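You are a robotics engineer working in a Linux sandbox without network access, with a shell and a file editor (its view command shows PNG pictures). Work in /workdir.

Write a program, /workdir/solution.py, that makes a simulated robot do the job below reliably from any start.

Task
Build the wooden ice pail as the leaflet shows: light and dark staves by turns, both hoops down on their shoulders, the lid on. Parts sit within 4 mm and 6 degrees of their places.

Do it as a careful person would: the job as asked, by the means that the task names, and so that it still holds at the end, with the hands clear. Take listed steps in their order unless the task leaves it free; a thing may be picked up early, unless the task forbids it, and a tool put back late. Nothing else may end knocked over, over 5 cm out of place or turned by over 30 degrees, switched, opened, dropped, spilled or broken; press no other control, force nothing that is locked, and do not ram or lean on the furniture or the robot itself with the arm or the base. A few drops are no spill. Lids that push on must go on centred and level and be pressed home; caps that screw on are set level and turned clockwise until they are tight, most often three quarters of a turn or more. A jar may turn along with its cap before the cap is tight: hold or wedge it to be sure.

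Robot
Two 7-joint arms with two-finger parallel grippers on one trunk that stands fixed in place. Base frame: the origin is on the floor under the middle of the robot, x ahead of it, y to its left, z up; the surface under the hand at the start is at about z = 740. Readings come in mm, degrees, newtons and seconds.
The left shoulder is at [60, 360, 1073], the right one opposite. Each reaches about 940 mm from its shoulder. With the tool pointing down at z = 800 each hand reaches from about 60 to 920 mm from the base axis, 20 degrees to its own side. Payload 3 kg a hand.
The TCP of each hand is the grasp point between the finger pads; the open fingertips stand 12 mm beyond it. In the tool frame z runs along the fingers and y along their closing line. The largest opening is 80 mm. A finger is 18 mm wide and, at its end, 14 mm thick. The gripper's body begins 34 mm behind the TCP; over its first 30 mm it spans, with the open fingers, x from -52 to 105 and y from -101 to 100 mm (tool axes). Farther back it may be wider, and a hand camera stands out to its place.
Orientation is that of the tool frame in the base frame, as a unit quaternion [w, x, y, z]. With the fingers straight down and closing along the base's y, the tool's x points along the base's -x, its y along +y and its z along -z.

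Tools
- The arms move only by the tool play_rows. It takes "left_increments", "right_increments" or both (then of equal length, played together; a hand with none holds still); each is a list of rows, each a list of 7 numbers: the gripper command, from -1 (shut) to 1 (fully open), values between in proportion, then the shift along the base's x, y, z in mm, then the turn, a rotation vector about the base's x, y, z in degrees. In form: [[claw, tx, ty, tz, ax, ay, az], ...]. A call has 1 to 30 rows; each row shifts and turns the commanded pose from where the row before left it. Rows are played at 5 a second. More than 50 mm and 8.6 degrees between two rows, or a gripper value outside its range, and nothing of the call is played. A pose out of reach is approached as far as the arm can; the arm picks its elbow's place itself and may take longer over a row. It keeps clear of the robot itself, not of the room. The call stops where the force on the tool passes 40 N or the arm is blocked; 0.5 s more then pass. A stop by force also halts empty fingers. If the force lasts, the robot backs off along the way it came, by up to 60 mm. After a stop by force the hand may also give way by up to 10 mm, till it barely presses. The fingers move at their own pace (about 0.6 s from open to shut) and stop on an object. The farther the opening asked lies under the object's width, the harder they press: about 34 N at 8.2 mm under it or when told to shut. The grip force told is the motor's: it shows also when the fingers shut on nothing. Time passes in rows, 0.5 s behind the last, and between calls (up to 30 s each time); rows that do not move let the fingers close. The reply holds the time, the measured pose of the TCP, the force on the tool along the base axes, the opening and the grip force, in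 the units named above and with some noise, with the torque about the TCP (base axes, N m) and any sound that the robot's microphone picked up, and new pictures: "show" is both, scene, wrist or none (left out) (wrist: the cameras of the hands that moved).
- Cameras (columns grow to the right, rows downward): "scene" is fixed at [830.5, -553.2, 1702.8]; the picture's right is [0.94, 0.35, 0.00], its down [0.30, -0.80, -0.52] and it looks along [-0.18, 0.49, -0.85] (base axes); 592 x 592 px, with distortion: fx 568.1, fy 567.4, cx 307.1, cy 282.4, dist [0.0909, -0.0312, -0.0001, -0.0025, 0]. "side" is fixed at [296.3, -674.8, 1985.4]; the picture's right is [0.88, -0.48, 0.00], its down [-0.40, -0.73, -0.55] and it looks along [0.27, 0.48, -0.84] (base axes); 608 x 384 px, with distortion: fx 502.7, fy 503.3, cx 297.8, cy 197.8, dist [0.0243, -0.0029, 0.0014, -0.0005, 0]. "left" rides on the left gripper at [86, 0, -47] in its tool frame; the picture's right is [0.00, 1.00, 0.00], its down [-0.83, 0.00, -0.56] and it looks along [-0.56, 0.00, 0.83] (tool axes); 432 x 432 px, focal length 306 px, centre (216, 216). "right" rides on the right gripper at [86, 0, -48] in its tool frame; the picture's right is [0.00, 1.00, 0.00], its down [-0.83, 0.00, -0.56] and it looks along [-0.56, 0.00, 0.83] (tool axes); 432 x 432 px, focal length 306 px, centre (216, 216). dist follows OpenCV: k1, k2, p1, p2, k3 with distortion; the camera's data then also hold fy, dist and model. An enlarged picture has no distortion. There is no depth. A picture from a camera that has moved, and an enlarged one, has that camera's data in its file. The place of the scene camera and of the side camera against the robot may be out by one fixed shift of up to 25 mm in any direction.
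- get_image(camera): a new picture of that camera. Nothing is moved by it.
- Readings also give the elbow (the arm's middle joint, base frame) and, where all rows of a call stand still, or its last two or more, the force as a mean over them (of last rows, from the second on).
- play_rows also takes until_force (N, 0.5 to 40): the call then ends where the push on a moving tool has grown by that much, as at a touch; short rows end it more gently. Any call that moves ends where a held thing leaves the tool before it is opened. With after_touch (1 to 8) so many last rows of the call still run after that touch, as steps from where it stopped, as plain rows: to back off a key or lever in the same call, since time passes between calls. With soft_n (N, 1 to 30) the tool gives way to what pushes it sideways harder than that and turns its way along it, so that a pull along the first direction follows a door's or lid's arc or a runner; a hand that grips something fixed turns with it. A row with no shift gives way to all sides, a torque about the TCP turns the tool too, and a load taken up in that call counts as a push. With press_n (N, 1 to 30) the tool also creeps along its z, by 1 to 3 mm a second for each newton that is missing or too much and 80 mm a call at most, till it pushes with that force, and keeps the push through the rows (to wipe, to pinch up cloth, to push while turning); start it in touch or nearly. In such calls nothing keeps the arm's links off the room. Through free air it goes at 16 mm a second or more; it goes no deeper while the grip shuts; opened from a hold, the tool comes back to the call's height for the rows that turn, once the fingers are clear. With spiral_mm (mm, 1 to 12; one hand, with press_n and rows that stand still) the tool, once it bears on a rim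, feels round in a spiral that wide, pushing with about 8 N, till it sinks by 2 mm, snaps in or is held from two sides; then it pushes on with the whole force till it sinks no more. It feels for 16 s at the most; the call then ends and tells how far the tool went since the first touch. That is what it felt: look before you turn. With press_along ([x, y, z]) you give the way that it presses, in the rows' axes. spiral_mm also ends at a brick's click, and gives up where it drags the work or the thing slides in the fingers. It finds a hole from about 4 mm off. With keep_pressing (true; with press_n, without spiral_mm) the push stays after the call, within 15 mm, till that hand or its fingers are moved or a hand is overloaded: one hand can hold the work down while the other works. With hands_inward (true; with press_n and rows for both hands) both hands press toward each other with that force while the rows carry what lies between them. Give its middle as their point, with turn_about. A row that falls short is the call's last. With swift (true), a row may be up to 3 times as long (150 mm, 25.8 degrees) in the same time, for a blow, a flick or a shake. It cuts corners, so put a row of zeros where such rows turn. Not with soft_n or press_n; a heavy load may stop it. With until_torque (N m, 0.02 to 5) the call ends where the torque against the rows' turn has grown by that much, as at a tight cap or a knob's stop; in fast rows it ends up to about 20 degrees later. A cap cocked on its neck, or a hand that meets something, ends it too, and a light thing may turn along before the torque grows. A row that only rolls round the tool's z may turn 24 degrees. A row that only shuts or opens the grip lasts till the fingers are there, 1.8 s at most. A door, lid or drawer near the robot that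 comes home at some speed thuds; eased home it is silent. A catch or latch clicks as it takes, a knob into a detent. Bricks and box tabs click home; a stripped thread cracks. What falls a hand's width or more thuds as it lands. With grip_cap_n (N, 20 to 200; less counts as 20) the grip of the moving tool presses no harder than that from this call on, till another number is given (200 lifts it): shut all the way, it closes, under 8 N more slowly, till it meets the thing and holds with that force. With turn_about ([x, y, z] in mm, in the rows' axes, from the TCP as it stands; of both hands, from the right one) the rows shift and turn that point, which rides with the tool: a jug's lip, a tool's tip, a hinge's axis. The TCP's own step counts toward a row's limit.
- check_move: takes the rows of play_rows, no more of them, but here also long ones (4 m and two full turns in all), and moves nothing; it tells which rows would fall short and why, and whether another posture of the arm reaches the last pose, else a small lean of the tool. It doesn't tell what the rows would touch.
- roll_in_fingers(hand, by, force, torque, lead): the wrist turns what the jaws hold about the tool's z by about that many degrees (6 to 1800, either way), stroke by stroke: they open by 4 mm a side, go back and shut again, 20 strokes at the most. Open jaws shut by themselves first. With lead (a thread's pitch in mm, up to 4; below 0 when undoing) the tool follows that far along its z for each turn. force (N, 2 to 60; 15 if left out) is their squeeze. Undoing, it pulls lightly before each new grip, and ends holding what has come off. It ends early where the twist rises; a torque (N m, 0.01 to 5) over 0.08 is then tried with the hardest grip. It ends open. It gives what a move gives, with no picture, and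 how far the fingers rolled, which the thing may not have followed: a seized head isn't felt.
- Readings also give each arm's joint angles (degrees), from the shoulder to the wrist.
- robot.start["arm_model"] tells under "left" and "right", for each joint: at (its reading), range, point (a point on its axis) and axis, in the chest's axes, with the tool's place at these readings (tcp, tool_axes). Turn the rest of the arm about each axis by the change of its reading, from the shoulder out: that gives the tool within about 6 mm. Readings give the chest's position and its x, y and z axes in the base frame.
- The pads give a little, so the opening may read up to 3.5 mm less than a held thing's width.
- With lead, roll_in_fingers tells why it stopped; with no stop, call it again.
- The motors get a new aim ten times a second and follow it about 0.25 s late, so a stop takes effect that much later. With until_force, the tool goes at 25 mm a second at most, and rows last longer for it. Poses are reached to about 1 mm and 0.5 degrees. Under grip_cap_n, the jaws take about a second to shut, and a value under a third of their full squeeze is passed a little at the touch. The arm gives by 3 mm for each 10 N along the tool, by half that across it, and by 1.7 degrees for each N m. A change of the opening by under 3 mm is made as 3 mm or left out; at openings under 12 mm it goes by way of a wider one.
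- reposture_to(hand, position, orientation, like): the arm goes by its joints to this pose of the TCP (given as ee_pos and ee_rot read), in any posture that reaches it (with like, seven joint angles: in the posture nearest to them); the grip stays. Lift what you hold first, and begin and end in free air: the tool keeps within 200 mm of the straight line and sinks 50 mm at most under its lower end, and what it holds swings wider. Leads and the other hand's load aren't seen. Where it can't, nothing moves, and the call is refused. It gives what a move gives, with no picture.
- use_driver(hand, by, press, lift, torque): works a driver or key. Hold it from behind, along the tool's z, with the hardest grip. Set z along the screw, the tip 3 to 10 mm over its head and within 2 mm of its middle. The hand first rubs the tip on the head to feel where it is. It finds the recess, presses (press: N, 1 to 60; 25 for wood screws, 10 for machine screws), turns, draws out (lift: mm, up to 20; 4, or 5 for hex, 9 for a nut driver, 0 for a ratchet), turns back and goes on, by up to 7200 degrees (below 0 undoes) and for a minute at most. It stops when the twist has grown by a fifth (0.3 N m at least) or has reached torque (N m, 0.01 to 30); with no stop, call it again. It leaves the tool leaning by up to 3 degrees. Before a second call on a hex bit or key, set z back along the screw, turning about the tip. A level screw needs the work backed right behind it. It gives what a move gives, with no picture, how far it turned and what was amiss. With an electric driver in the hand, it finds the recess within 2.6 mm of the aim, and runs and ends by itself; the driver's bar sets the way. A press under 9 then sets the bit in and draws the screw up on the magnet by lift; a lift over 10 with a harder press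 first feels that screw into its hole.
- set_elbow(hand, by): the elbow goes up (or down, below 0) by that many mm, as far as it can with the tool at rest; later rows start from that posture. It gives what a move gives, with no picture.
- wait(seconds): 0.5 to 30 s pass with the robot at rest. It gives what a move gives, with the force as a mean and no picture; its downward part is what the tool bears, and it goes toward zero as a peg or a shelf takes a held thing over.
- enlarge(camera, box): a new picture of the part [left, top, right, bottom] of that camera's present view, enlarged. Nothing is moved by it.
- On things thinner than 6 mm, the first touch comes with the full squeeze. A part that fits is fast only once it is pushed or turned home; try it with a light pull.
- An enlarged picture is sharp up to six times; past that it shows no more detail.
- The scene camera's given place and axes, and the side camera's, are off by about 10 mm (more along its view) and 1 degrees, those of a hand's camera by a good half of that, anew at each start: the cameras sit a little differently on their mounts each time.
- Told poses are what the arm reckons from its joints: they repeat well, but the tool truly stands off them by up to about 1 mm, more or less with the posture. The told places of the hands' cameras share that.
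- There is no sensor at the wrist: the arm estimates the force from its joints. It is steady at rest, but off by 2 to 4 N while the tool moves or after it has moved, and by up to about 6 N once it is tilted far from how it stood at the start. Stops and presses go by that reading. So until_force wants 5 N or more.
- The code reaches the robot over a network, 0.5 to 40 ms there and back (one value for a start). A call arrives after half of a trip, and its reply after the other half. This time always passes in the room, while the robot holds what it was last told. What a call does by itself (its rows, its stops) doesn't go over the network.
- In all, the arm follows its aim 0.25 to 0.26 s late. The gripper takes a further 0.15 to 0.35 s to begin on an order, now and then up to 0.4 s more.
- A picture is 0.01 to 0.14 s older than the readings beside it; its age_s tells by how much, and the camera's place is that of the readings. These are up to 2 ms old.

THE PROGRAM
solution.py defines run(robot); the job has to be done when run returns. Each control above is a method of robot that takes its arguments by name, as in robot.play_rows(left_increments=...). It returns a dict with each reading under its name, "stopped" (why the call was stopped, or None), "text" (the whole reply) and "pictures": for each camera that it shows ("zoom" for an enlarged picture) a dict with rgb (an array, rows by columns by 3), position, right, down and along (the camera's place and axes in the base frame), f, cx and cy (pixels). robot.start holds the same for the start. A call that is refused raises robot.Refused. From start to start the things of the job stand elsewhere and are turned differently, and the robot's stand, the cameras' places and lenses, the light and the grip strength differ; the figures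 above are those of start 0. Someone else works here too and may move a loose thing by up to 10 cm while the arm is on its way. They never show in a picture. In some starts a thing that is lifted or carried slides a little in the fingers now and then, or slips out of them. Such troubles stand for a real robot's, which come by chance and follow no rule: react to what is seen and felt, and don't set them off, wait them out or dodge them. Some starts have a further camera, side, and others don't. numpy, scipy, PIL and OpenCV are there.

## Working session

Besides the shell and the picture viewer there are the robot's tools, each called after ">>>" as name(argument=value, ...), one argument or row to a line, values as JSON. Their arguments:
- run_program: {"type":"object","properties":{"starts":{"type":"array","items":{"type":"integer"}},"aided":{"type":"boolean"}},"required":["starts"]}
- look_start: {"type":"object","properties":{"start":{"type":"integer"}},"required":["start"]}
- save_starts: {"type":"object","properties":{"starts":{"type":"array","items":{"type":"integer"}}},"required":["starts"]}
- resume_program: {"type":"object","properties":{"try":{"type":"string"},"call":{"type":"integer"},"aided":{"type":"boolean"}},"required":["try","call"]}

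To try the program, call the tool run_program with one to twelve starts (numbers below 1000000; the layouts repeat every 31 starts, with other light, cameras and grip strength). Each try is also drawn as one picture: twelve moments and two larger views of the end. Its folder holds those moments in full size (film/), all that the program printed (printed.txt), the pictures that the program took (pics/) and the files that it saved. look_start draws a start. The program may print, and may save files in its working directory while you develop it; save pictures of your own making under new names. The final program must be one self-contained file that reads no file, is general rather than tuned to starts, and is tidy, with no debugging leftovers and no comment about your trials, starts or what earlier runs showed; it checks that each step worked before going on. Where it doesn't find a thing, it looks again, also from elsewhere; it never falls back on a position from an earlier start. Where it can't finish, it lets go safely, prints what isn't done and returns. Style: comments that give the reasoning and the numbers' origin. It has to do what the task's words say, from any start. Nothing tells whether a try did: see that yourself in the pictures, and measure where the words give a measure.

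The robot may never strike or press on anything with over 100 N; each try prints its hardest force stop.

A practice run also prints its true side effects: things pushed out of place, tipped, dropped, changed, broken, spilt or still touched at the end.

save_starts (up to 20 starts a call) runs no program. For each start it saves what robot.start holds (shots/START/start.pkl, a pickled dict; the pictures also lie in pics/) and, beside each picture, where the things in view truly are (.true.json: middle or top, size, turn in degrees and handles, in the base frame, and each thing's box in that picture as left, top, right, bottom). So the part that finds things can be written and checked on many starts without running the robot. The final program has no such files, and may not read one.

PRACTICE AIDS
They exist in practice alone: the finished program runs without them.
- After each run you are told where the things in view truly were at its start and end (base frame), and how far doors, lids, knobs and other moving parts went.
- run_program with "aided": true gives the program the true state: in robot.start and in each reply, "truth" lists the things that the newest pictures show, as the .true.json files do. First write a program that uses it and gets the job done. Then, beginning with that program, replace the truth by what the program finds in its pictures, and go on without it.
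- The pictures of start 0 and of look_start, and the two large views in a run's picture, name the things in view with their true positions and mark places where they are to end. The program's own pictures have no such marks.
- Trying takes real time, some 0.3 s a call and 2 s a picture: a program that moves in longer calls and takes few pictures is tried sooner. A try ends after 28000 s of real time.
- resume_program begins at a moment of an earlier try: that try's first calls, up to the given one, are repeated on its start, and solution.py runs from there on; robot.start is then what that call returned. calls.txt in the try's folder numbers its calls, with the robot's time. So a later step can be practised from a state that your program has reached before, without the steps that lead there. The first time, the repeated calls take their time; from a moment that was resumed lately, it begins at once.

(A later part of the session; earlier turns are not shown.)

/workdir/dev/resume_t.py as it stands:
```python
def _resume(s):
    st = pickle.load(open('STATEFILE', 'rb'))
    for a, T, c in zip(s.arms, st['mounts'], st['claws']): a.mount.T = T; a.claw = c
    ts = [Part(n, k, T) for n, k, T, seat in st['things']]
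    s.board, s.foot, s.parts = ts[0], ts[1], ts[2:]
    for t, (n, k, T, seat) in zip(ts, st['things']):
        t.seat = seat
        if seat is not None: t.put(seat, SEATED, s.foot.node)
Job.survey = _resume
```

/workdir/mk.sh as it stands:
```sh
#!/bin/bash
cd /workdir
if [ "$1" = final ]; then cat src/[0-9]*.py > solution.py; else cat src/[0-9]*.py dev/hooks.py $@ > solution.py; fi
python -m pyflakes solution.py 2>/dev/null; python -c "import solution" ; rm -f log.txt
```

View /workdir/v/a.png

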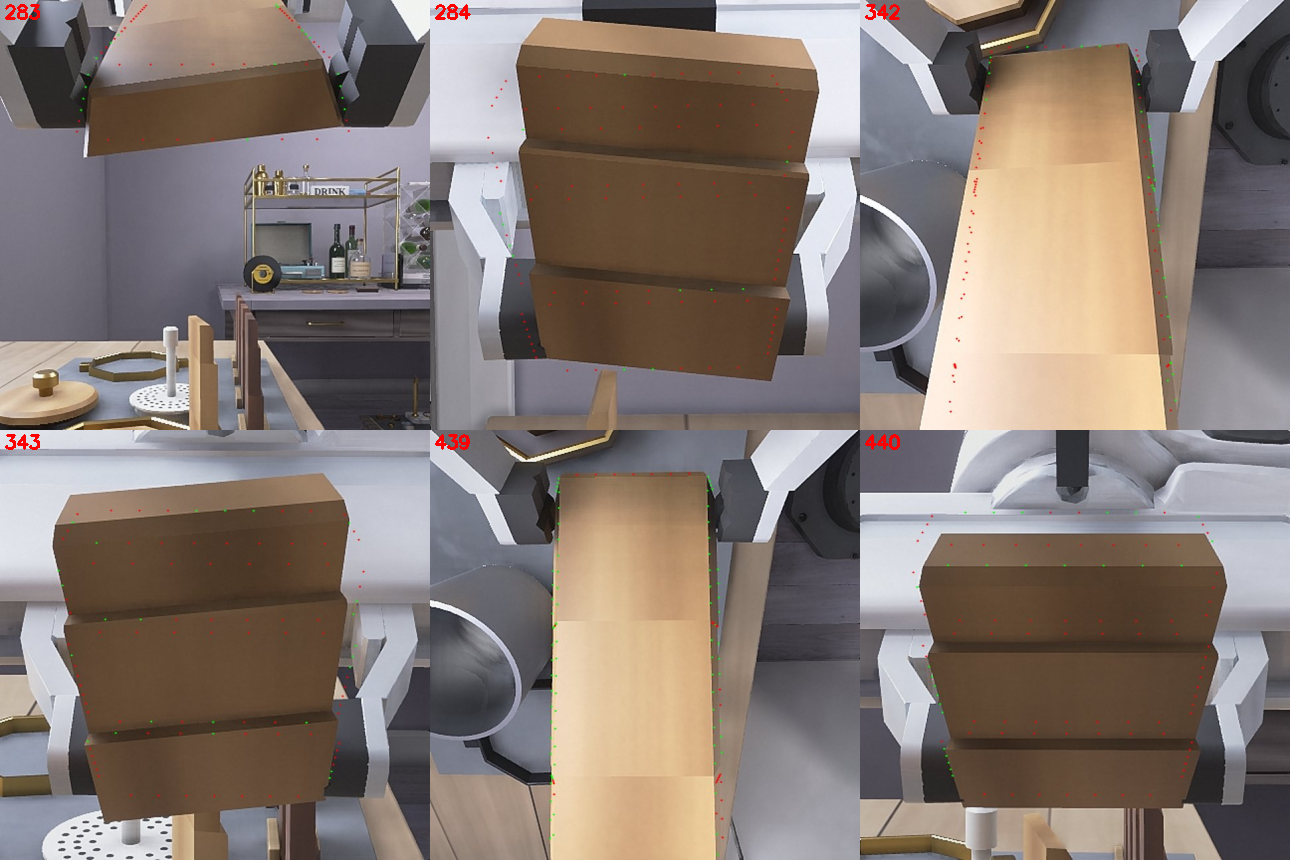

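```bash
cd /workdir && grep -n "HELD\|held\|Setback\|plan \|TOPPLED" runs/049_start112/log.txt | cut -c1-200 | head -70; cat src/40_arm.py
```

```text
26:[  46 t  82.9]  plan light stave left dislike 0 slot 180 [707.63 -46.06] yaw -92>-92 tilt 0>0 stretch 546 673 []
38:[  80 t 129.1]   plan light stave right dislike 0 slot 180 [708.22 -45.83] yaw 88>88 tilt 0>-0 stretch 628 628 []
46:[ 108 t 168.2]  plan light stave left dislike 0 slot 90 [702.14   7.37] yaw -92>-168 tilt 0>-0 stretch 514 641 []
50:[ 121 t 187.3]  plan light stave left dislike 0 slot -113 [621.97  47.55] yaw -92>-11 tilt 0>-0 stretch 528 589 []
51:[ 125 t 200.0]  TOPPLED light stave [609.96 -15.56 749.09] phi 165
73:[ 148 t 232.2]    plan none light stave
74:[ 149 t 232.2]    plan light stave right dislike 20 slot 56 [606.74  37.84] yaw 79>79 tilt 27>-27 stretch 664 664 ['liner']
75:[ 150 t 232.2]    plan liner left dislike 0 slot -12 [783.83  81.5 ] yaw 38>30 tilt 0>-0 stretch 591 651 []
76:[ 151 t 232.2]    plan light stave left dislike 11 slot 56 [599.89  30.89] yaw -101>-101 tilt 12>12 stretch 543 543 ['liner']
77:[ 152 t 232.2]    plan liner left dislike 0 slot -12 [773.83  81.77] yaw -172>-180 tilt 0>0 stretch 611 662 []
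78:[ 153 t 232.2]    plan light stave right dislike 19 slot 56 [596.23  21.85] yaw 79>79 tilt 27>-27 stretch 646 646 ['liner']
79:[ 154 t 232.2]    plan liner left dislike 0 slot -12 [773.83  81.77] yaw -172>-180 tilt 0>0 stretch 611 662 []
80:[ 155 t 232.2]    plan light stave left dislike 33 slot 56 [596.31  12.1 ] yaw -101>-101 tilt 18>-18 stretch 636 636 ['dark stave', 'dark stave']
81:[ 156 t 232.2]    plan dark stave right dislike 0 slot 168 [ 658.34 -365.12] yaw 88>90 tilt 0>-0 stretch 505 507 []
82:[ 157 t 232.2]    plan dark stave right dislike 0 slot 168 [ 658.34 -365.12] yaw 88>90 tilt 0>-0 stretch 478 507 []
83:[ 158 t 232.2]    plan light stave left dislike 33 slot 56 [600.12   3.11] yaw -101>-101 tilt 18>-18 stretch 645 645 ['dark stave', 'dark stave']
84:[ 159 t 232.2]    plan dark stave right dislike 0 slot 168 [ 658.34 -365.12] yaw 88>90 tilt 0>-0 stretch 505 507 []
85:[ 160 t 232.2]    plan dark stave right dislike 0 slot 168 [ 658.34 -365.12] yaw 88>90 tilt 0>-0 stretch 478 507 []
86:[ 161 t 232.2]    plan light stave left dislike 33 slot 56 [607.07  -3.73] yaw -101>-101 tilt 18>-18 stretch 655 655 ['dark stave', 'dark stave']
87:[ 162 t 232.2]    plan dark stave right dislike 0 slot 168 [ 658.34 -365.12] yaw 88>90 tilt 0>-0 stretch 505 507 []
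88:[ 163 t 232.2]    plan dark stave right dislike 0 slot 168 [ 658.34 -365.12] yaw 88>90 tilt 0>-0 stretch 478 507 []
89:[ 164 t 232.2]    plan light stave left dislike 8 slot 56 [606.74  37.84] yaw -90>-90 tilt 15>15 stretch 564 542 []
115:[ 192 t 339.2]    plan none light stave
116:[ 193 t 339.2]    plan light stave left dislike 33 slot 56 [614.57  -5.7 ] yaw -101>-101 tilt 18>-18 stretch 660 660 ['dark stave', 'dark stave']
117:[ 194 t 339.2]    plan dark stave right dislike 0 slot 168 [ 658.34 -365.12] yaw 88>90 tilt 0>-0 stretch 505 507 []
118:[ 195 t 339.2]    plan dark stave right dislike 0 slot 168 [ 658.34 -365.12] yaw 88>90 tilt 0>-0 stretch 478 507 []
119:[ 196 t 339.2]    plan light stave left dislike 12 slot 56 [605.51  39.6 ] yaw -101>-101 tilt 12>12 stretch 544 544 ['liner']
120:[ 197 t 339.2]    plan liner left dislike 0 slot -12 [775.71 151.75] yaw -172>-180 tilt 1>0 stretch 611 645 []
121:[ 198 t 339.2]    plan light stave left dislike 12 slot 56 [598.62  32.69] yaw -101>-101 tilt 12>12 stretch 542 542 ['liner']
122:[ 199 t 339.2]    plan liner left dislike 0 slot -12 [773.83  81.77] yaw -172>-180 tilt 1>0 stretch 611 662 []
123:[ 200 t 339.2]    plan light stave left dislike 33 slot 56 [598.65   4.92] yaw -101>-101 tilt 18>-18 stretch 642 642 ['dark stave', 'dark stave']
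124:[ 201 t 339.2]    plan dark stave right dislike 0 slot 168 [ 658.34 -365.12] yaw 88>90 tilt 0>-0 stretch 505 507 []
125:[ 202 t 339.2]    plan dark stave right dislike 0 slot 168 [ 658.34 -365.12] yaw 88>90 tilt 0>-0 stretch 478 507 []
126:[ 203 t 339.2]    plan light stave left dislike 33 slot 56 [605.56  -1.97] yaw -101>-101 tilt 18>-18 stretch 652 652 ['dark stave', 'dark stave']
127:[ 204 t 339.2]    plan dark stave right dislike 0 slot 168 [ 658.34 -365.12] yaw 88>90 tilt 0>-0 stretch 505 507 []
128:[ 205 t 339.2]    plan dark stave right dislike 0 slot 168 [ 658.34 -365.12] yaw 88>90 tilt 0>-0 stretch 478 507 []
129:[ 206 t 339.2]    plan light stave left dislike 8 slot 56 [605.51  39.6 ] yaw -90>-90 tilt 15>15 stretch 562 540 []
154:[ 235 t 442.7]    plan light stave left dislike 12 slot 77 [605.42  38.34] yaw -100>-100 tilt 12>12 stretch 547 547 ['liner']
155:[ 236 t 442.7]    plan liner left dislike 0 slot -12 [775.71 151.75] yaw -112>-120 tilt 0>-0 stretch 582 611 []
157:[ 237 t 442.7]      plan liner left dislike 0 slot -12 [775.71 151.75] yaw -112>-120 tilt 0>-0 stretch 582 611 []
161:[ 253 t 498.6]       check held False [-0.13  0.    0.24  0.    0.05  0.  ] [0.5, 0.5] w 2.9
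168:[ 262 t 518.8]    plan light stave left dislike 12 slot 77 [605.42  38.34] yaw -100>-100 tilt 12>12 stretch 547 547 []
175:[ 284 t 553.5]     check held False [ 1.3  -0.   -1.42  0.   -0.    0.  ] [0.15, 0.25, 0.21] w 50.2
178:[ 288 t 559.1]   plan none light stave
179:[ 288 t 559.1]   plan none light stave
180:[ 288 t 559.1]   plan none light stave
204:[ 321 t 618.9]    plan light stave right dislike 12 slot 65 [606.19  39.07] yaw 81>81 tilt 12>-12 stretch 622 622 []
211:[ 343 t 683.8]     check held False [ 0.61 -0.   -1.97  0.    0.1   0.  ] [0.26, 0.32, 0.31] w 50.2
214:[ 347 t 691.5]   plan none light stave
215:[ 347 t 691.5]   plan none light stave
216:[ 347 t 691.5]   plan none light stave
239:[ 380 t 751.8]    plan light stave left dislike 12 slot 75 [605.93  39.08] yaw -100>-100 tilt 12>12 stretch 547 547 []
263:[ 418 t 836.5]    plan light stave right dislike 20 slot 66 [605.9   37.47] yaw 81>81 tilt 27>-27 stretch 663 663 []
270:[ 440 t 880.5]     check held False [ 2.63  0.   -2.79 -0.    0.05 -0.  ] [0.48, 0.51, 0.47] w 51.6
273:[ 444 t 887.9]   plan none light stave
274:[ 444 t 887.9]   plan none light stave
275:[ 444 t 887.9]   plan none light stave
299:[ 479 t 952.7]    plan light stave right dislike 12 slot 71 [605.    36.92] yaw 81>81 tilt 12>-12 stretch 620 620 []
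306:[ 501 t1018.4]     check held False [ 1.65  0.   -0.65 -0.    0.03 -0.  ] [0.21, 0.22, 0.23] w 48.7
309:[ 505 t1025.9]   plan none light stave
310:[ 505 t1025.9]   plan none light stave
311:[ 505 t1025.9]   plan none light stave
334:[ 538 t1085.8]    plan light stave right dislike 20 slot 61 [606.19  35.84] yaw 83>83 tilt 27>-27 stretch 659 659 []
341:[ 560 t1151.7]     check held False [ 2.24  0.   -3.52  0.    0.26  0.  ] [0.46, 0.5, 0.45] w 51.6
344:[ 564 t1159.3]   plan none light stave
345:[ 564 t1159.3]   plan none light stave
346:[ 564 t1159.3]   plan none light stave
369:[ 599 t1224.2]    plan light stave left dislike 28 slot 56 [606.07  35.42] yaw 83>83 tilt 42>-42 stretch 531 531 ['light stave']
370:[ 600 t1224.2]    plan light stave left dislike 0 slot 168 [683.34 194.41] yaw -92>-90 tilt 1>0 stretch 489 553 []
372:[ 601 t1224.2]      plan light stave left dislike 0 slot 168 [683.34 194.41] yaw -92>-90 tilt 1>0 stretch 489 553 []
# -------------------------------------------------------------------- arms

DOWN = np.diag([-1.0, 1.0, -1.0])       # fingers straight down, camera on the robot's side
# From the arm model: the wrist's centre lies 207 mm behind the TCP and 88 mm beside the tool's
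# axis, and gets 719 mm from the shoulder when the elbow is straight.
WRIST_BEHIND, WRIST_BESIDE, STRETCH_LIMIT = 207.0, 88.0, 712.0
# Joint 7 lets the tool turn from -119 to 209 degrees (mirrored on the left) against the arm's heading.
ROLL_RANGE = (-119.0, 209.0)


def tool_axes(yaw, tilt):
    """Tool axes turned by yaw; tilt above 0 swings the fingers away from the camera's side."""
    return rot('z', yaw) @ rot('y', -tilt) @ DOWN


class Arm:
    def __init__(self, robot, name):
        self.robot, self.name = robot, name
        self.side = 1 if name == 'right' else -1
        self.shoulder = np.array([60.0, -360.0 * self.side, 1073.0])
        self.claw, self.held, self.stopped = 1.0, None, None
        self.reply, self.told_mounts = robot.start, []
        # The told mount is off by about 6 mm and 0.6 degrees.
        self.mount = Node(self.told_mount(robot.get_image(camera=name)['pictures'][name]), (7, 7, 7, 0.7, 0.7, 0.7))
        self.node = Node(np.eye(4))     # what is held hangs on this
        self.grip, self.source = None, None     # the Grip with which it is held, and the tool pose it was taken at
        # The joints stick and slip, so the tool is at up to 0.5 mm from its aim.
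        self.at = self.aim = self.measured()

    @property
    def at(self):
        return self.node.T

    @at.setter
    def at(self, T):
        self.node.T = T

    def read(self, key):
        return self.reply[f'{self.name}_{key}']

    def measured(self):
        w, x, y, z = self.read('ee_rot')
        return pose(self.read('ee_pos'), Rotation.from_quat([x, y, z, w]).as_matrix())

    def told_mount(self, picture):
        """Where the robot takes the camera to sit on the hand.  The tool's pose is told less finely
        than the camera's, so this is a mean over the pictures that it takes to calibrate the camera."""
        if len(self.told_mounts) < 7:
            self.told_mounts.append(to_vector(inv(self.measured()) @ told_camera(picture)))
        return from_vector(np.mean(self.told_mounts, axis=0))

    def width(self):
        return self.read('grip_width')

    def is_empty(self):
        return self.width() < 1.0

    def holds(self):
        """Whether the opening fits the held part; the pads give by up to 3.5 mm."""
        return max(self.grip.width - 3.8, 1.0) < self.width() < self.grip.width + 2.5

    def stretch(self, T):
        """How far from the shoulder the wrist's centre has to be for a tool pose (or many)."""
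        z = T[..., :3, 2]
        v = T[..., :3, 3] - WRIST_BEHIND * z - self.shoulder
        return np.hypot((v * z).sum(-1), norm(np.cross(v, z), axis=-1) - WRIST_BESIDE)

    def angles(self, T):
        """A tool pose's yaw, unwound as joint 7 has to take it, and its swing off the vertical."""
        z, w = Rotation.from_matrix(T[:3, :3] @ DOWN).as_quat()[2:]
        ahead = heading(T[:3, 3] - self.shoulder)
        middle = ahead + self.side * np.mean(ROLL_RANGE)
        yaw = middle + wrap(2 * np.degrees(np.arctan2(z, w)) - middle)
        return yaw, Rotation.from_matrix(rot('z', -yaw) @ T[:3, :3] @ DOWN).as_rotvec(degrees=True)

    def roll_room(self, T):
        """Roughly how many degrees joint 7 has left at a tool pose."""
        roll = self.side * (self.angles(T)[0] - heading(T[:3, 3] - self.shoulder))
        return min(roll - ROLL_RANGE[0], ROLL_RANGE[1] - roll)

    def between(self, A, B, step, turn):
        """Poses from A (left out) to B, at most step mm and turn degrees apart.  The swing turns
        along with the yaw, so a part that is upright at both ends is upright all the way."""
        (yaw_a, swing_a), (yaw_b, swing_b) = self.angles(A), self.angles(B)
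        rows = max(norm(B[:3, 3] - A[:3, 3]) / step, (abs(yaw_b - yaw_a) + norm(swing_b - swing_a)) / turn)
        return [pose(A[:3, 3] + t * (B[:3, 3] - A[:3, 3]),
                     rot('z', yaw_a + t * (yaw_b - yaw_a))
                     @ from_vector(np.r_[0, 0, 0, swing_a + t * (swing_b - swing_a)])[:3, :3] @ DOWN)
                for t in np.linspace(0, 1, max(1, int(np.ceil(rows))) + 1)[1:]]

    def path(self, targets, step, turn=8.0):
        """Poses from the present aim through the targets; a row may turn by 8.6 degrees."""
        return [T for A, B in zip([self.aim, *targets], targets) for T in self.between(A, B, step, turn)]

    def within_reach(self, T):
        """The pose, drawn level towards the shoulder as far as the arm needs."""
        while self.stretch(T) > STRETCH_LIMIT - 15 and norm((T[:3, 3] - self.shoulder)[:2]) > 300:
            T = pose(-4 * direction(heading(T[:3, 3] - self.shoulder))) @ T
        return T

    def route(self, A, B, height):
        """Corners of a way from A up to a height of the TCP, across, and down to B."""
        up, over = (raised(T, max(0.0, height - T[2, 3])) for T in (A, B))
        across = [self.within_reach(T) for T in self.between(up, over, 90.0, 24.0)[:-1]]
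        return [up] + across + [over, B]

    def rows(self, poses):
        rows = []
        for A, B in zip([self.aim] + poses, poses):
            turn = Rotation.from_matrix(B[:3, :3] @ A[:3, :3].T).as_rotvec(degrees=True)
            rows.append([float(v) for v in (self.claw, *(B[:3, 3] - A[:3, 3]), *turn)])
        return rows

    def can_follow(self, targets):
        """Whether the robot's own check finds the straight moves through targets in reach."""
        rows = self.rows(self.path(targets, 400.0, 60.0))
        try:
            return 'every row is in reach' in self.robot.check_move(**{f'{self.name}_increments': rows})['text']
        except self.robot.Refused:      # more rows or turns than one check takes: the model has to do
            return True

    def play(self, poses, **options):
        """Plays the poses; False if the robot stopped on the way."""
        for k in range(0, len(poses), 30):
            chunk = poses[k:k + 30]
            self.reply = self.robot.play_rows(**{f'{self.name}_increments': self.rows(chunk)}, **options)
            self.at, self.aim, self.stopped = self.measured(), chunk[-1], self.reply['stopped']
            if self.stopped:
                self.aim = self.at
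                return False
        return True

    def move(self, *targets, step=40.0):
        """Straight moves through free air, begun and ended gently so that a held part isn't jerked."""
        corners = [self.aim] + self.path(targets, step)
        corners = corners[:1] + [B for A, B in zip(corners, corners[1:]) if norm(to_vector(inv(A) @ B)) > 0.01]
        poses = []
        for k, (A, B) in enumerate(zip(corners, corners[1:])):
            poses += self.between(A, B, step / 2.5, 3.5) if k in (0, len(corners) - 2) else [B]
        if not self.play(poses):
            raise Setback(f'the {self.name} arm was stopped on its way: {self.stopped}')

    def reposture(self, T, joints):
        """Goes to a pose by the joints, in the posture nearest to the one given; False if refused."""
        x, y, z, w = Rotation.from_matrix(T[:3, :3]).as_quat()
        try:
            self.reply = self.robot.reposture_to(hand=self.name, position=T[:3, 3].tolist(),
                                                 orientation=[w, x, y, z], like=list(joints))
        except self.robot.Refused:
            return False
        self.at = self.aim = self.measured()
        return not self.reply['stopped']

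    def feel(self, target, force, step):
        """A straight move, step mm a row, that ends at a touch of force N; True if nothing was touched.
        The force reading drifts by 2 to 4 N in motion, so 7 N is the lightest touch asked for."""
        return self.play(self.path([target], step, 1.0), until_force=force)

    def ease(self):
        """Takes the push off a hand that bears down on something, so that it won't drop as it lets go."""
        if self.at[2, 3] - self.aim[2, 3] > 1.5:
            self.play([raised(self.aim, self.at[2, 3] - self.aim[2, 3] - 1.0)])

    def put_down(self, T, slow):
        """Goes straight down to T or to a touch, the last mm of the way slowly."""
        if self.feel(raised(T, slow), 7, 4.0):
            self.feel(T, 7, 1.2)
        self.ease()

    def settle(self):
        self.reply = self.robot.wait(seconds=0.5)
        self.at = self.measured()

    def trim(self):
        """Moves on by what the tool lacks of its aim; but half of that is the joints' sticking, and is left."""
        goal, self.aim = self.aim, self.aim @ from_vector(0.5 * to_vector(inv(self.aim) @ self.at))
        self.play([goal])

    def jaws(self, opening):
        """Sets the opening (0: shut with the full squeeze) and waits for the fingers."""
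        claw = float(np.clip(opening / 40.0 - 1, -1, 1))
        if claw != self.claw:
            self.claw = claw
            self.play([self.aim])

    def camera_pose(self, point, distance, yaw, tilt):
        """The tool pose that has a point in the middle of the picture."""
        axes = tool_axes(yaw, tilt)
        return pose(point - axes @ (self.mount.T[:3, 3] + distance * self.mount.T[:3, 2]), axes)

    def picture(self, points=None, margin=10.0):
        """A View, enlarged to the points (base frame) and margin mm round them."""
        box = None
        if points is not None:
            X = apply(inv(self.at @ self.mount.T), points)
            X = X[X[:, 2] > 20]
            if len(X):
                u = FOCAL * X[:, :2] / X[:, 2:] + PICTURE / 2
                pad = FOCAL * margin / X[:, 2:]
                low, high = np.clip((u - pad).min(0), 0, PICTURE), np.clip((u + pad).max(0), 0, PICTURE)
                size = int(max((high - low).max(), PICTURE / 6))        # sharp up to six times
                corner = np.clip((low + high - size) / 2, 0, PICTURE - size).astype(int)
                if size < 0.9 * PICTURE:
                    box = [int(v) for v in (*corner, *(corner + size))]
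        reply = self.robot.enlarge(camera=self.name, box=box) if box else self.robot.get_image(camera=self.name)
        picture = reply['pictures']['zoom' if box else self.name]
        self.at = told_camera(picture) @ inv(self.told_mount(picture))
        view = View(picture, self.at, self.mount)
        view.hands = [Thing('fingers', hand_shape(finger_boxes(self.width())), view.tool)]
        # After a stop the aim is known only roughly; on average it lies where the tool does.
        self.aim = self.aim @ from_vector(0.3 * to_vector(inv(self.aim) @ self.at))
        return view
```

```bash
cd /workdir && cat rs.sh; cat dev/hooks.py; ls runs/049_start112/*.pkl | head -40; grep -n "PADS" src/*.py
```

```text
#!/bin/bash
# rs.sh RUN CALL [extra]
cd /workdir; f=$(printf "/workdir/runs/$1/state%04d.pkl" $2)
python - "$f" <<'PY'
import sys,pickle,base64
b=base64.b64encode(open(sys.argv[1],'rb').read()).decode()
s=open('/workdir/dev/resume_t.py').read().replace("pickle.load(open('STATEFILE', 'rb'))",f"pickle.loads(__import__('base64').b64decode('{b}'))")
open('/workdir/dev/resume.py','w').write(s)
PY
./mk.sh dev/resume.py $3


# ======== DEV HOOKS ========
TOLD_MOUNT = pose((85.9, 0, -47.7), rot('y', -34.22) @ rot('z', 90))
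import pickle, time as _time, traceback, os, functools
np.set_printoptions(precision=2, suppress=True, linewidth=170)
_T0 = _time.time(); _LOG = open('log.txt', 'w'); _N = [0]; _J = [None]; _R = [None]; _DEPTH = [0]
def note(*a):
    r = _R[0]
    print(f'[{r.n:4d} t{r.t:6.1f}]' + ' ' * _DEPTH[0], *a, file=_LOG, flush=True)
class Rec:
    def __init__(s, r): s.r = r; s.start = r.start; s.Refused = r.Refused; s.n = 0; s.t = 0; s.truth = None; s.pics = []; s.elbow = 0; s.relbow = 0
    def __getattr__(s, n):
        f = getattr(s.r, n)
        def g(**k):
            s.n += 1
            try: o = f(**k)
            except s.Refused as e: note('REFUSED', n, str(e)[:300]); raise
            s.t = o.get('time', s.t) or s.t
            if 'left_elbow' in o: s.elbow = max(s.elbow, o['left_elbow'][1]); s.relbow = min(s.relbow, o['right_elbow'][1])
            if o.get('truth'): s.truth = o['truth']
            if n in ('get_image', 'enlarge'): s.pics.append((s.n, list(o['pictures'].values())[0]))
            if o.get('stopped'):
                h = 'left' if 'left_increments' in k else 'right'
                note('STOP', o['stopped'][10:75], o.get(h + '_contact_force'), o.get(h + '_ee_pos'), 'w', o.get(h + '_grip_width'), *([o.get(h + '_elbow'), o.get(h + '_joint angles')] if 'asked' not in o['stopped'] else []), [l for l in o['text'].split('\n') if 'sound' in l or 'heard' in l])
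            elif n == 'check_move' and 'every row' not in o['text']: note('check', o['text'][:200].replace('\n', ' '))
            elif 'text' in o and n == 'play_rows':
                ex = [l for l in o['text'].split('\n') if any(w in l for w in ('sound', 'heard', 'short'))]
                if ex: note('TEXT', ex)
            return o
        return g
_CASES = []
def _overlay(view, things, others, tag, n):
    j = _J[0]; r = j.arms[0].robot; arm = [a for a in j.arms if a.mount is view.mount][0]
    _CASES.append(dict(n=n, tag=tag, pic=view.index, tool=view.tool.T.copy(), mount=view.mount.T.copy(), arm=arm.name, width=arm.width(), subject=j.things().index(things[0]),
                       things=[(t.name, t.kind, t.pose().copy(), t.seat) for t in j.things()]))
    k = 1.5
    im = cv2.resize(view.rgb, None, fx=k, fy=k, interpolation=cv2.INTER_CUBIC)
    for t in things:
        e = view.edges_of(t, others)
        if len(e[0]) < 3: continue
        m = Match(view, t, e, 2, 1)
        u = view.pixels(apply(inv(view.camera()) @ t.pose(), e[0]))
        for p, h in zip(u, m.marks > 0.25):
            cv2.circle(im, tuple(int(round(v * 16)) for v in (p + 0.5) * k - 0.5), 14, (0, 255, 0) if h else (255, 0, 0), -1, cv2.LINE_AA, 4)
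    cv2.imwrite(f'o{n:04d}_{tag}.jpg', im[::-1, ::-1, ::-1], [cv2.IMWRITE_JPEG_QUALITY, 85])
def _v(T): return to_vector(T)
def _wrap(cls, name, after=None, before=None):
    if not hasattr(cls, name): return
    f = getattr(cls, name)
    @functools.wraps(f)
    def g(self, *a, **k):
        if before: before(self, *a, **k)
        _DEPTH[0] += 1
        try: r = f(self, *a, **k)
        except Setback as e:
            if not getattr(e, 'noted', 0): note('SETBACK in', name, e, _sups()); e.noted = 1; _flush(_J[0], _J[0].things(), 'fail') if _J[0].things() else 0
            raise
        finally: _DEPTH[0] -= 1
        if after: after(self, r, *a, **k)
        return r
    setattr(cls, name, g)
_last = {}
_pic = Arm.picture
def _picture(self, *a, **k):
    v = _pic(self, *a, **k); v.index = len(self.robot.pics) - 1; _last.setdefault('views', []).append((self.robot.n, v)); return v
Arm.picture = _picture
_sup = support
def support(*a, **k):
    r = _sup(*a, **k); _last.setdefault('sup', []).append(round(float(r), 2)); return r
def _sups():
    s = _last.pop('sup', []); return s if len(s) < 9 else s[:4] + ['..'] + s[-4:]
def _after_measure(s, r, arm, held_too):
    p = arm.held; place = _last['place']
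    note('meas', held_too, 'off', _v(inv(s.foot.pose() @ place) @ p.pose()), 'inhand', _v(p.node.T @ inv(_last['grip0'])), 'foot', _v(s.foot.pose())[[0, 1, 2, 5]], _sups(), 'F', arm.read('contact_force'))
    _flush(s, [p] + s.pail(), 'meas')
def _flush(s, things, tag):
    for n, v in _last.pop('views', []): _overlay(v, things, s.things(), tag, n)
def _after_look(s, r, arm, part, views):
    note('look', part.name, r, _v(part.pose()), _sups())
    _flush(s, [part], 'look')
def _after_lift(s, r, plan):
    arm, part = plan.arm, plan.part
    if not r: return note('take: moved')
    note('took', part.name, 'w', arm.width(), 'f', arm.read('finger_force'), 'inhand', _v(part.node.T @ inv(_last['grip0'])), _sups(), 'F', arm.read('contact_force'))
    _flush(s, [part], 'took')
def _after_inspect(s, r, part, place):
    note('inspect', part.name, _v(inv(s.foot.pose() @ place) @ part.pose()), 'foot', _v(s.foot.pose())[[0, 1, 2, 5]], _sups())
    _flush(s, [part] + [p for p in s.pail() if p is not part], 'insp')
def _after_lower(s, r, arm, place):
    note('lower', r, 'off', _v(inv(s.foot.pose() @ place) @ arm.held.pose()), 'F', arm.read('contact_force'), arm.read('wrist_torque'))
def _after_plan(s, r, part, ways, places, *a):
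    if not r: note('plan none', part.name); return
    arm, grip, place = r.arm, r.grip.T, r.place; _last['grip0'] = inv(grip); _last['place'] = place
    pick, put = part.pose() @ grip, s.foot.pose() @ place @ grip
    note('plan', part.name, arm.name, 'dislike %.0f' % r.grip.dislike, 'slot %.0f' % heading(place[:3, 0]), (s.foot.pose() @ place)[:2, 3], 'yaw %.0f>%.0f' % (arm.angles(pick)[0], arm.angles(put)[0]), 'tilt %.0f>%.0f' % (180 - lean(pick), -arm.angles(put)[1][1]), 'stretch %.0f %.0f' % (arm.stretch(pick), arm.stretch(put)), [b.name for b in r.blockers])
def _after_survey(s, r):
    for t in s.things(): note(t.name, _v(t.pose()))
    _flush(s, s.things(), 'survey')
def _checkpoint(s, part):
    robots = [a.robot for a in s.arms]; replies = [a.reply for a in s.arms]
    for a in s.arms: a.robot = a.reply = None
    state = {'mounts': [a.mount.T for a in s.arms], 'claws': [a.claw for a in s.arms], 'things': [(t.name, t.kind, t.node.T, t.seat) for t in s.things()]}
    for a, r, q in zip(s.arms, robots, replies): a.robot, a.reply = r, q
    pickle.dump(state, open(f'state{robots[0].n:04d}.pkl', 'wb'))
    note('=== add', part.name)
_wrap(Job, 'measure', _after_measure); _wrap(Job, 'look_at', _after_look); _wrap(Job, 'take', _after_lift); _wrap(Job, 'lift'); _wrap(Job, 'set_aside', None, lambda s, p, *a: note('ASIDE', p.name, p.middle(), 'lean %.0f' % lean(p.pose()))); _wrap(Job, 'put_back', None, lambda s, a: note('put back')); _wrap(Job, 'add'); _wrap(Job, 'draw_pail', None, lambda s, p, w: note('draw to', _v(w[0])[5], _v(w[-1]), 'from', _v(s.foot.pose()))); _wrap(Job, 'set_aside', lambda s, r, p, *a: (note('set aside', p.name, _v(p.pose()), _sups()), _flush(s, [p], 'aside'))); _wrap(Job, 'free_hands', lambda s, r: note('hands free')); _wrap(Job, 'look_round', _after_survey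); _wrap(Job, 'inspect', _after_inspect); _wrap(Job, 'reach_for'); _wrap(Job, 'plan', _after_plan)
_wrap(Job, 'survey', _after_survey); _wrap(Job, 'advance', None, _checkpoint)
_wrap(Job, 'calibrate', lambda s, r: note('calib', r, [_v(inv(TOLD_MOUNT) @ a.mount.T) for a in s.arms], _v(s.foot.pose()), _sups()))
_wrap(Job, 'find_foot', lambda s, r, v: note('foot', r and _v(r.pose()), _sups()))
_wrap(Job, 'find_board', lambda s, r, v: note('board', r and _v(r.pose()), _sups()))
_wrap(Job, 'find_staves', lambda s, r, v: note('staves', r, _sups()))
_wrap(Job, 'find', lambda s, r, p, *a, **k: note('find', p.name, r, _v(p.pose()), sorted(_last.pop('sup', []))[::-1][:6]))
_wrap(Job, 'lower', _after_lower)
_wrap(Job, 'bears_out', lambda s, r, p, sc: note('closer', p.name, r, '%.2f' % sc, _last['sup'][-1:]) if sc <= SURE else 0)
_wrap(Arm, 'reposture', lambda s, r, T, *a: note('swung', s.name, r, T[:3, 3], s.read('joint angles'), s.read('elbow')) if abs(T[0, 3] - 500) > 0.01 or not r else 0)
_wrap(Job, 'find_again', lambda s, r, p, v: note('again', p.name, 'LOST' if p.lost else 'found', p.middle(), 'lean %.0f' % lean(p.pose()), 'xz %.2f' % p.pose()[2, 0], sorted(_last.pop('sup', []))[::-1][:6]), lambda s, p, v: _last.pop('sup', 0))
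_wrap(Job, 'hand_over', lambda s, r, a: note('handed', r.width(), r.read('contact_force'), _v(r.held.node.T @ r.grip.T)), lambda s, a: note('hand over from', a.name, _v(a.grip.T), 'to', _v(second_grip(a.held.kind, a.grip).T)))
_wrap(Job, 'check_held', lambda s, r, a: (note('check held', r, _v(a.held.node.T @ a.grip.T), _sups(), 'w', a.width()), _flush(s, [a.held], 'held')))
_wrap(Arm, 'trim', lambda s, r: note('trimmed', _v(inv(s.aim) @ s.at)), lambda s: note('trim', _v(inv(s.aim) @ s.at)))
_wrap(Job, 'set_down', lambda s, r, a, p: note('set down'))
def _parts_support(s, views):
    ms = pair_up(list(itertools.product(views, s.pail()[1:])), s.things(), 2, 1)
    note('PARTS', ' '.join('%s %.2f/%d' % (p.name[:2], _sup(ms, p), sum(m.share.sum() for m in ms if m.thing is p)) for p in s.pail()[1:]))
_wrap(Job, 'off_the_pail', lambda s, r, v: _last.pop('sup', 0), _parts_support)
_init = Job.__init__
def _job_init(self, robot):
    _J[0] = self; _R[0] = robot; _init(self, robot)
Job.__init__ = _job_init
_run = run
def run(robot):
    r = Rec(robot)
    try: _run(r)
    except Exception: traceback.print_exc(); note(traceback.format_exc())
    finally:
        pickle.dump(r.pics, open('pics.pkl', 'wb')); pickle.dump(_CASES, open('cases.pkl', 'wb'))
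        print('calls', r.n, 'pics', len(r.pics), 'robot time', r.t, 'real %.0f' % (_time.time() - _T0), 'cpu %.0f' % _time.process_time(), 'elbows', r.elbow, r.relbow)
runs/049_start112/cases.pkl
runs/049_start112/pics.pkl
runs/049_start112/state0043.pkl
runs/049_start112/state0079.pkl
runs/049_start112/state0107.pkl
runs/049_start112/state0148.pkl
runs/049_start112/state0192.pkl
runs/049_start112/state0234.pkl
runs/049_start112/state0261.pkl
runs/049_start112/state0320.pkl
runs/049_start112/state0379.pkl
runs/049_start112/state0417.pkl
runs/049_start112/state0478.pkl
runs/049_start112/state0537.pkl
runs/049_start112/state0598.pkl
runs/049_start112/state0625.pkl
runs/049_start112/state0652.pkl
src/30_vision.py:7:PADS = (2, 0.25, 2, 0.7, 2, 0.25)
src/30_vision.py:35:        lever = self.T[:3, 3] if doubt is PADS else np.zeros(3)     # a held part turns about the TCP
src/60_bench.py:348:        part.lost = self.refit(views, part, rivals, PADS) < SURE
src/70_job.py:60:        part.put(inv(arm.at) @ part.pose(), PADS, arm.node)
```

```bash
cd /workdir && cat src/10_head.py; cat src/30_vision.py
```

```text
"""Builds the wooden ice pail in the leaflet's order.

  1 foot   2 four light staves   3 four dark staves   4 black hoop
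  5 brass hoop   6 steel liner   7 drain plate   8 lid

The fits are a few tenths of a millimetre wide, finer than the told camera
places and the arms' own reckoning.  So every part is an edge model that is
fitted to the hand cameras' pictures, and a held part is lined up against the
pail in pictures that show both at once: what is wrong with a camera's place
is then wrong for both alike and drops out.

Lengths are in mm, angles in degrees, poses are 4 x 4 matrices.
"""
import heapq
import itertools
from collections import defaultdict, namedtuple

import cv2
import numpy as np
from numpy.linalg import inv, norm
from scipy.linalg import block_diag
from scipy.spatial import ConvexHull, KDTree
from scipy.spatial.transform import Rotation


class Setback(Exception):
    """A try at a step did not work out; the text says why."""


# ---------------------------------------------------------------- geometry

UP = np.array([0.0, 0.0, 1.0])


def pose(p=(0, 0, 0), R=None):
    T = np.eye(4)
    T[:3, 3] = p
    if R is not None:
        T[:3, :3] = R
    return T


def rot(axis, degrees):
    return Rotation.from_euler(axis, degrees, degrees=True).as_matrix()


def turned(axis, degrees):
    return pose(R=rot(axis, degrees))


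def apply(T, points):
    return np.asarray(points, float) @ T[:3, :3].T + T[:3, 3]


def from_vector(d):
    """The pose of a shift d[:3] and a rotation vector d[3:]."""
    return pose(d[:3], Rotation.from_rotvec(d[3:], degrees=True).as_matrix())


def to_vector(T):
    return np.r_[T[:3, 3], Rotation.from_matrix(T[:3, :3]).as_rotvec(degrees=True)]


def raised(T, height):
    return pose((0, 0, height)) @ T


def backed(T, distance, axial=False):
    """A tool pose drawn back along its axis, or else as nearly upwards as can be
    without its pads leaving their planes."""
    way = -T[:3, 2] if axial else UP - T[2, 1] * T[:3, 1]
    return pose(distance * way / norm(way)) @ T


def heading(v):
    return np.degrees(np.arctan2(v[1], v[0]))


def direction(degrees):
    return rot('z', degrees)[:, 0]


def wrap(angle, period=360.0):
    return (angle + period / 2) % period - period / 2


def lean(T):
    """The angle between a pose's z axis and the vertical."""
    return np.degrees(np.arccos(np.clip(T[2, 2], -1, 1)))


def grid(*axes):
    return np.array(list(itertools.product(*axes)), float)


def span(half, step):
    n = int(round(half / step))
    return np.arange(-n, n + 1) * step


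# ------------------------------------------------------------------ vision

PICTURE, FOCAL = 432, 305.8     # a hand camera's size and focal length, in pixels
# How far a tool may truly stand off its told pose: shifts, then turns.
TOOL_DOUBT = (0.7, 0.7, 0.7, 0.12, 0.12, 0.12)
# Between flat pads a part can only slide along them and turn about the closing line (tool axes).
PADS = (2, 0.25, 2, 0.7, 2, 0.25)
# Search width and tolerance in pixels for each round of a fit.
WIDE = ((14, 8), (10, 5), (6, 3), (4, 2), (3, 1.5), (2, 1))
NARROW = WIDE[2:]
TURNS = 12                      # edge directions that a search tells apart


def turn_of(normals):
    return np.round(np.arctan2(normals[:, 1], normals[:, 0]) * TURNS / np.pi).astype(int) % TURNS


def told_camera(picture):
    """The camera's pose as the robot tells it: x to the right, y down, z along the view."""
    axes = Rotation.from_matrix(np.array([picture[k] for k in ('right', 'down', 'along')]).T)
    return pose(picture['position'], axes.as_matrix())


class Node:
    """A pose relative to a parent (None: the base frame), and what is believed of it beforehand."""

    def __init__(self, T, doubt=TOOL_DOUBT):
        self.parent = None
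        self.believe(doubt, T)

    def believe(self, doubt, T=None):
        """doubt: the likely errors, three shifts and three turns, along the parent's axes."""
        self.T = (self.T if T is None else T).copy()
        self.prior, R = self.T.copy(), self.T[:3, :3]
        lever = self.T[:3, 3] if doubt is PADS else np.zeros(3)     # a held part turns about the TCP
        scale = np.block([[R, np.radians(np.cross(lever, R.T).T)], [np.zeros((3, 3)), R]]) / np.c_[list(doubt)]
        self.stiffness = scale.T @ scale

    def chain(self):
        return (self.parent.chain() if self.parent else []) + [self]

    def world(self):
        return self.parent.world() @ self.T if self.parent else self.T


class Thing:
    """A shape at a pose."""

    def __init__(self, name, shape, node):
        self.name, self.shape, self.node = name, shape, node

    def pose(self):
        return self.node.world()

    def middle(self):
        return apply(self.pose(), self.shape.middle)


class View:
    """A hand camera's picture.  tool is the hand's pose when it was taken and
    mount the camera's pose on the hand; a fit may adjust both."""

    def __init__(self, picture, tool, mount):
        self.told, self.tool, self.mount = tool, Node(tool), mount
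        self.rgb, self.f = picture['rgb'], picture['f']
        self.centre = np.array([picture['cx'], picture['cy']]) - 0.5
        # The root evens out the grain between bright and dark faces.
        self.image = cv2.GaussianBlur(np.sqrt(self.rgb.astype(np.float32) + 10), (0, 0), 0.7)
        self.burnt = cv2.erode(np.uint8(self.rgb.min(2) >= 245), np.ones((3, 3))) > 0      # white on white
        self.hands = []         # the robot's hands, which hide things in this picture
        self.maps, self.heed = {}, np.ones((TURNS, PICTURE, PICTURE), np.uint8)

    def camera(self):
        return self.tool.world() @ self.mount.T

    def pixels(self, X):
        return self.f * X[..., :2] / np.maximum(X[..., 2:], 1.0) + self.centre

    def across(self, X, D):
        """Unit normals in the picture of edges along D at X, and their pixels per mm."""
        t = D[:, :2] - X[:, :2] / X[:, 2:] * D[:, 2:]
        length = norm(t, axis=1) + 1e-9
        return np.c_[-t[:, 1], t[:, 0]] / length[:, None], length * self.f / X[:, 2]

    def overlook(self, things):
        """From now on the edges of these things are no evidence for anything else."""
        self.maps, self.heed = {}, np.ones_like(self.heed)
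        for thing in things:
            P, D, L = self.edges_of(thing, things)
            A = inv(self.camera()) @ thing.pose()
            X, D = apply(A, P), D @ A[:3, :3].T
            ends = [np.rint(self.pixels(X + side * L[:, None] * D)).astype(int).tolist() for side in (-0.7, 0.7)]
            for a, b, turn in zip(*ends, turn_of(self.across(X, D)[0])):
                for k in range(turn - 2, turn + 3):
                    cv2.line(self.heed[k % TURNS], a, b, 0, 4)

    def unhidden(self, points, others):
        """Which points (base frame) are hidden neither by others nor by the fingers."""
        eye = self.camera()[:3, 3]
        seen = np.ones(len(points), bool)
        for other in list(others) + self.hands:
            if seen.any():
                back = inv(other.pose())
                seen[seen] = ~other.shape.hides(apply(back, eye), apply(back, points[seen]))
        return seen

    def shows(self, points, others):
        """Which points are in the picture and not hidden."""
        X = apply(inv(self.camera()), points)
        u = self.pixels(X)
        seen = (X[:, 2] > 20) & (u > 4).all(1) & (u < PICTURE - 5).all(1)
        seen[seen] = self.unhidden(points[seen], others)
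        return seen

    def edges_of(self, thing, others):
        """The thing's edge points, tangents and lengths that this picture should show."""
        T = thing.pose()
        P, D, L = thing.shape.outline(apply(inv(T), self.camera()[:3, 3]))
        seen = self.shows(apply(T, P), [o for o in others if o is not thing])
        return P[seen], D[seen], L[seen]

    def nearest_edges(self, u, normals, width, tolerance):
        """Along each normal: the offset of the likeliest edge, and its strength (0: none)."""
        steps = np.arange(-width - 1, width + 1.01, 0.5)
        along = np.c_[normals[:, 1], -normals[:, 0]]
        profile = 0
        for k in (-2, -1, 0, 1, 2):
            at = (u[:, None] + steps[None, :, None] * normals[:, None] + k * along[:, None]).astype(np.float32)
            profile = profile + cv2.remap(self.image, at[..., 0], at[..., 1], cv2.INTER_CUBIC,
                                          borderMode=cv2.BORDER_REPLICATE) / 5
        slope = norm(profile[:, 2:] - profile[:, :-2], axis=2)
        steps = steps[2:-2]
        a, b, c = slope[:, :-2], slope[:, 1:-1], slope[:, 2:]
        peak = (b > a) & (b >= c) & (b > 0.14)          # grain alone stays under this
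        best = (peak * np.sqrt(b) * np.exp(-0.5 * (steps / tolerance) ** 2)).argmax(1)
        a, b, c, peak = (v[np.arange(len(u)), best] for v in (a, b, c, peak))
        return steps[best] + 0.25 * (a - c) / np.minimum(a - 2 * b + c, -1e-6), b * peak

    def edge_maps(self, spread):
        """For each edge direction, how much more edge lies within spread pixels than is usual there."""
        if spread not in self.maps:
            gx, gy = (cv2.Sobel(self.image, cv2.CV_32F, *d) / 8 for d in ((1, 0), (0, 1)))
            c, s = (cv2.GaussianBlur(m.sum(2), (0, 0), 0.8) for m in (gx * gx - gy * gy, 2 * gx * gy))
            power = np.hypot(c, s)
            strength = power / (power + max(0.03, 8 * np.median(power)))
            angle = np.arctan2(s, c) / 2
            disc = cv2.getStructuringElement(cv2.MORPH_ELLIPSE, (2 * spread - 1,) * 2)
            maps = [self.heed[k] * strength * np.cos(angle - k * np.pi / TURNS) ** 16 for k in range(TURNS)]
            maps = np.array([cv2.GaussianBlur(cv2.dilate(m, disc), (0, 0), 0.5 * spread) for m in maps], np.float32)
            self.maps[spread] = maps - 0.7 * cv2.GaussianBlur(maps.mean(0), (0, 0), 4.0 * spread)
        return self.maps[spread]

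    def scan(self, shape, T, shifts, step, others):
        """Edge evidence for the shape at T moved by each shift (base frame), which lie step mm
        apart, and the length of edge in pixels that it rests on."""
        camera = self.camera()
        A = inv(camera) @ T
        middle = apply(A, shape.middle)
        slack = self.f * (shape.radius + norm(shifts, axis=1).max()) / max(middle[2], 1.0)
        if middle[2] < 40 or abs(self.pixels(middle) - PICTURE / 2).max() > PICTURE / 2 + slack:
            return 0.0, 0.0
        P, D, L = shape.outline(inv(A)[:3, 3])
        X = apply(A, P)
        keep = np.flatnonzero((X[:, 2] > 20) & self.unhidden(apply(T, P), others))
        if len(keep) < 8:
            return 0.0, 0.0
        every = len(keep) // 140 + 1
        X, D, L = X[keep[::every]], D[keep[::every]], L[keep[::every]] * every
        normals, scale = self.across(X, D @ A[:3, :3].T)
        maps = self.edge_maps(int(np.clip(round(0.6 * step * self.f / np.median(X[:, 2])), 1, 8)))
        u = self.pixels(X.astype(np.float32) + (shifts @ camera[:3, :3]).astype(np.float32)[:, None])
        u = np.rint(u).astype(np.int32)
        inside = ((u >= 0) & (u < PICTURE)).all(2)
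        u *= inside[..., None]
        return (maps[turn_of(normals), u[..., 1], u[..., 0]] * inside) @ (L * scale), inside @ (L * scale)

    def colour(self, thing, others):
        """The median colour of the thing's faces, or None if too little of them shows."""
        T, camera = thing.pose(), self.camera()
        paint = thing.shape.paint
        paint = apply(T, paint[~thing.shape.hides(apply(inv(T), camera[:3, 3]), paint)])
        paint = paint[self.shows(paint, [o for o in others if o is not thing])]
        if len(paint) < 4:
            return None
        u = np.rint(self.pixels(apply(inv(camera), paint))).astype(int)
        return np.median(self.rgb[u[:, 1], u[:, 0]], axis=0) + 1.0


def scan(views, shape, poses, shifts, step, others=(), count=1, ground=None):
    """Tries each pose at each shift; returns the best-scoring places, each well apart from the better
    ones.  With a Ground, each place is first lowered onto it, and left out if it couldn't stay there."""
    found = []
    for T in poses:
        moves = shifts
        if ground:
            T, moves = ground.rest(shape, T, shifts)
        if len(moves):
            sums, lengths = zip(*[v.scan(shape, T, moves, step, others) for v in views])
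            # The added length keeps a few edges at a picture's border from scoring well.
            scores = sum(sums, np.zeros(len(moves))) / (sum(lengths) + 250.0)
            found.append((scores.max(), pose(moves[scores.argmax()]) @ T))
    best = []
    for _, T in sorted(found, key=lambda entry: -entry[0]):
        if len(best) < count and all(norm(T[:3, 3] - U[:3, 3]) > 2.5 * step for U in best):
            best.append(T)
    return best


def search(views, shape, poses, half, step, others=(), count=1, ground=None):
    """Scans over the table, up to half (x, y) from each pose."""
    # What shows of a shape changes with its place, so a wide area is taken tile by tile.
    tiles = np.ceil(np.array(half) / 65.0).astype(int)
    reach = np.array(half) / tiles
    middles = grid(*[(2 * np.arange(n) - n + 1) * r for n, r in zip(tiles, reach)], [0])
    return scan(views, shape, [pose(m) @ T for m in middles for T in poses],
                grid(span(reach[0], step), span(reach[1], step), [0]), step, others, count, ground)


class Match:
    """A thing's edge points in one view, paired with edges found in the picture."""

    def __init__(self, view, thing, edges, width, tolerance):
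        self.view, self.thing = view, thing
        P, D, L = edges
        A = inv(view.camera()) @ thing.pose()
        X = apply(A, P)
        u = view.pixels(X)
        self.normals, scale = view.across(X, D @ A[:3, :3].T)
        offsets, strength = view.nearest_edges(u, self.normals, width, tolerance)
        self.points, self.found = P, u + offsets[:, None] * self.normals
        # Points that crowd together in the picture tell no more than one of them does.
        self.share = np.minimum(1.0, L * scale / 6)
        self.weights = np.minimum(1.0, strength / 0.6) * self.share
        self.marks = np.minimum(1.0, strength / 0.5) * np.exp(-0.5 * (offsets / np.hypot(0.8, 0.15 * scale)) ** 2)
        column, row = np.clip(np.rint(u), 0, PICTURE - 1).astype(int).T
        overlooked = view.heed[turn_of(self.normals), row, column] == 0
        self.marks[overlooked] = 0.0
        # Where no edge could show, its absence counts for less.
        self.share[overlooked] *= 0.3
        self.share[view.burnt[row, column] & (self.marks < 0.3)] *= 0.45

    def linearise(self, index):
        """Residuals in pixels, and their derivatives by the nodes in index."""
        view, camera = self.view, self.view.camera()
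        W = apply(self.thing.pose(), self.points)
        X = apply(inv(camera), W)
        residuals = ((view.pixels(X) - self.found) * self.normals).sum(1)
        slope = np.c_[self.normals, -(self.normals * X[:, :2]).sum(1) / X[:, 2]] * (view.f / X[:, 2:])
        slope = slope @ camera[:3, :3].T
        frames = [(n, n.world(), 1) for n in self.thing.node.chain()]
        frames += [(n, n.world(), -1) for n in view.tool.chain()] + [(view.mount, camera, -1)]
        J = np.zeros((len(W), 6 * len(index)))
        for node, F, sign in frames:
            if node in index:
                g = slope @ F[:3, :3]
                k = 6 * index[node]
                J[:, k:k + 6] += sign * np.c_[g, np.radians(np.cross(apply(inv(F), W), g))]
        return residuals, J


def adjust(matches, nodes, tolerance, rounds=3):
    """Gauss-Newton steps on the nodes; residuals well over tolerance count for little."""
    index = {node: k for k, node in enumerate(nodes)}
    for _ in range(rounds):
        H = block_diag(*[n.stiffness for n in nodes])
        b = H @ np.concatenate([to_vector(inv(n.prior) @ n.T) for n in nodes])
        for match in matches:
            r, J = match.linearise(index)
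            # Neighbouring points err together, so each is credited with 1 px, not its own 0.2 px.
            w = match.weights / (1 + (r / (0.5 * tolerance)) ** 2)
            H += J.T @ (J * w[:, None])
            b += J.T @ (w * r)
        for node, d in zip(nodes, np.linalg.solve(H, -b).reshape(-1, 6)):
            node.T = node.T @ from_vector(d)


def pair_up(pairs, others, width, tolerance, cache=None):
    cache = {} if cache is None else cache
    for view, thing in pairs:
        if (view, thing) not in cache:
            cache[view, thing] = view.edges_of(thing, others)
    return [Match(v, t, cache[v, t], width, tolerance) for v, t in pairs if len(cache[v, t][0]) >= 3]


def fit(pairs, nodes, others=(), schedule=WIDE):
    """Moves the nodes till each (view, thing) pair's edges lie on the picture's; returns the matches."""
    cache = {}
    for k, (width, tolerance) in enumerate(schedule):
        if k == 2:
            cache = {}          # what is hidden may have changed with the first, large steps
        adjust(pair_up(pairs, others, width, tolerance, cache), nodes, tolerance)
    return pair_up(pairs, others, 2, 1, cache)


def support(matches, thing=None):
    """The share of a thing's expected edges that the pictures really show."""
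    mine = [m for m in matches if thing is None or m.thing is thing]
    return sum((m.share * m.marks).sum() for m in mine) / (sum(m.share.sum() for m in mine) + 3.0)
```

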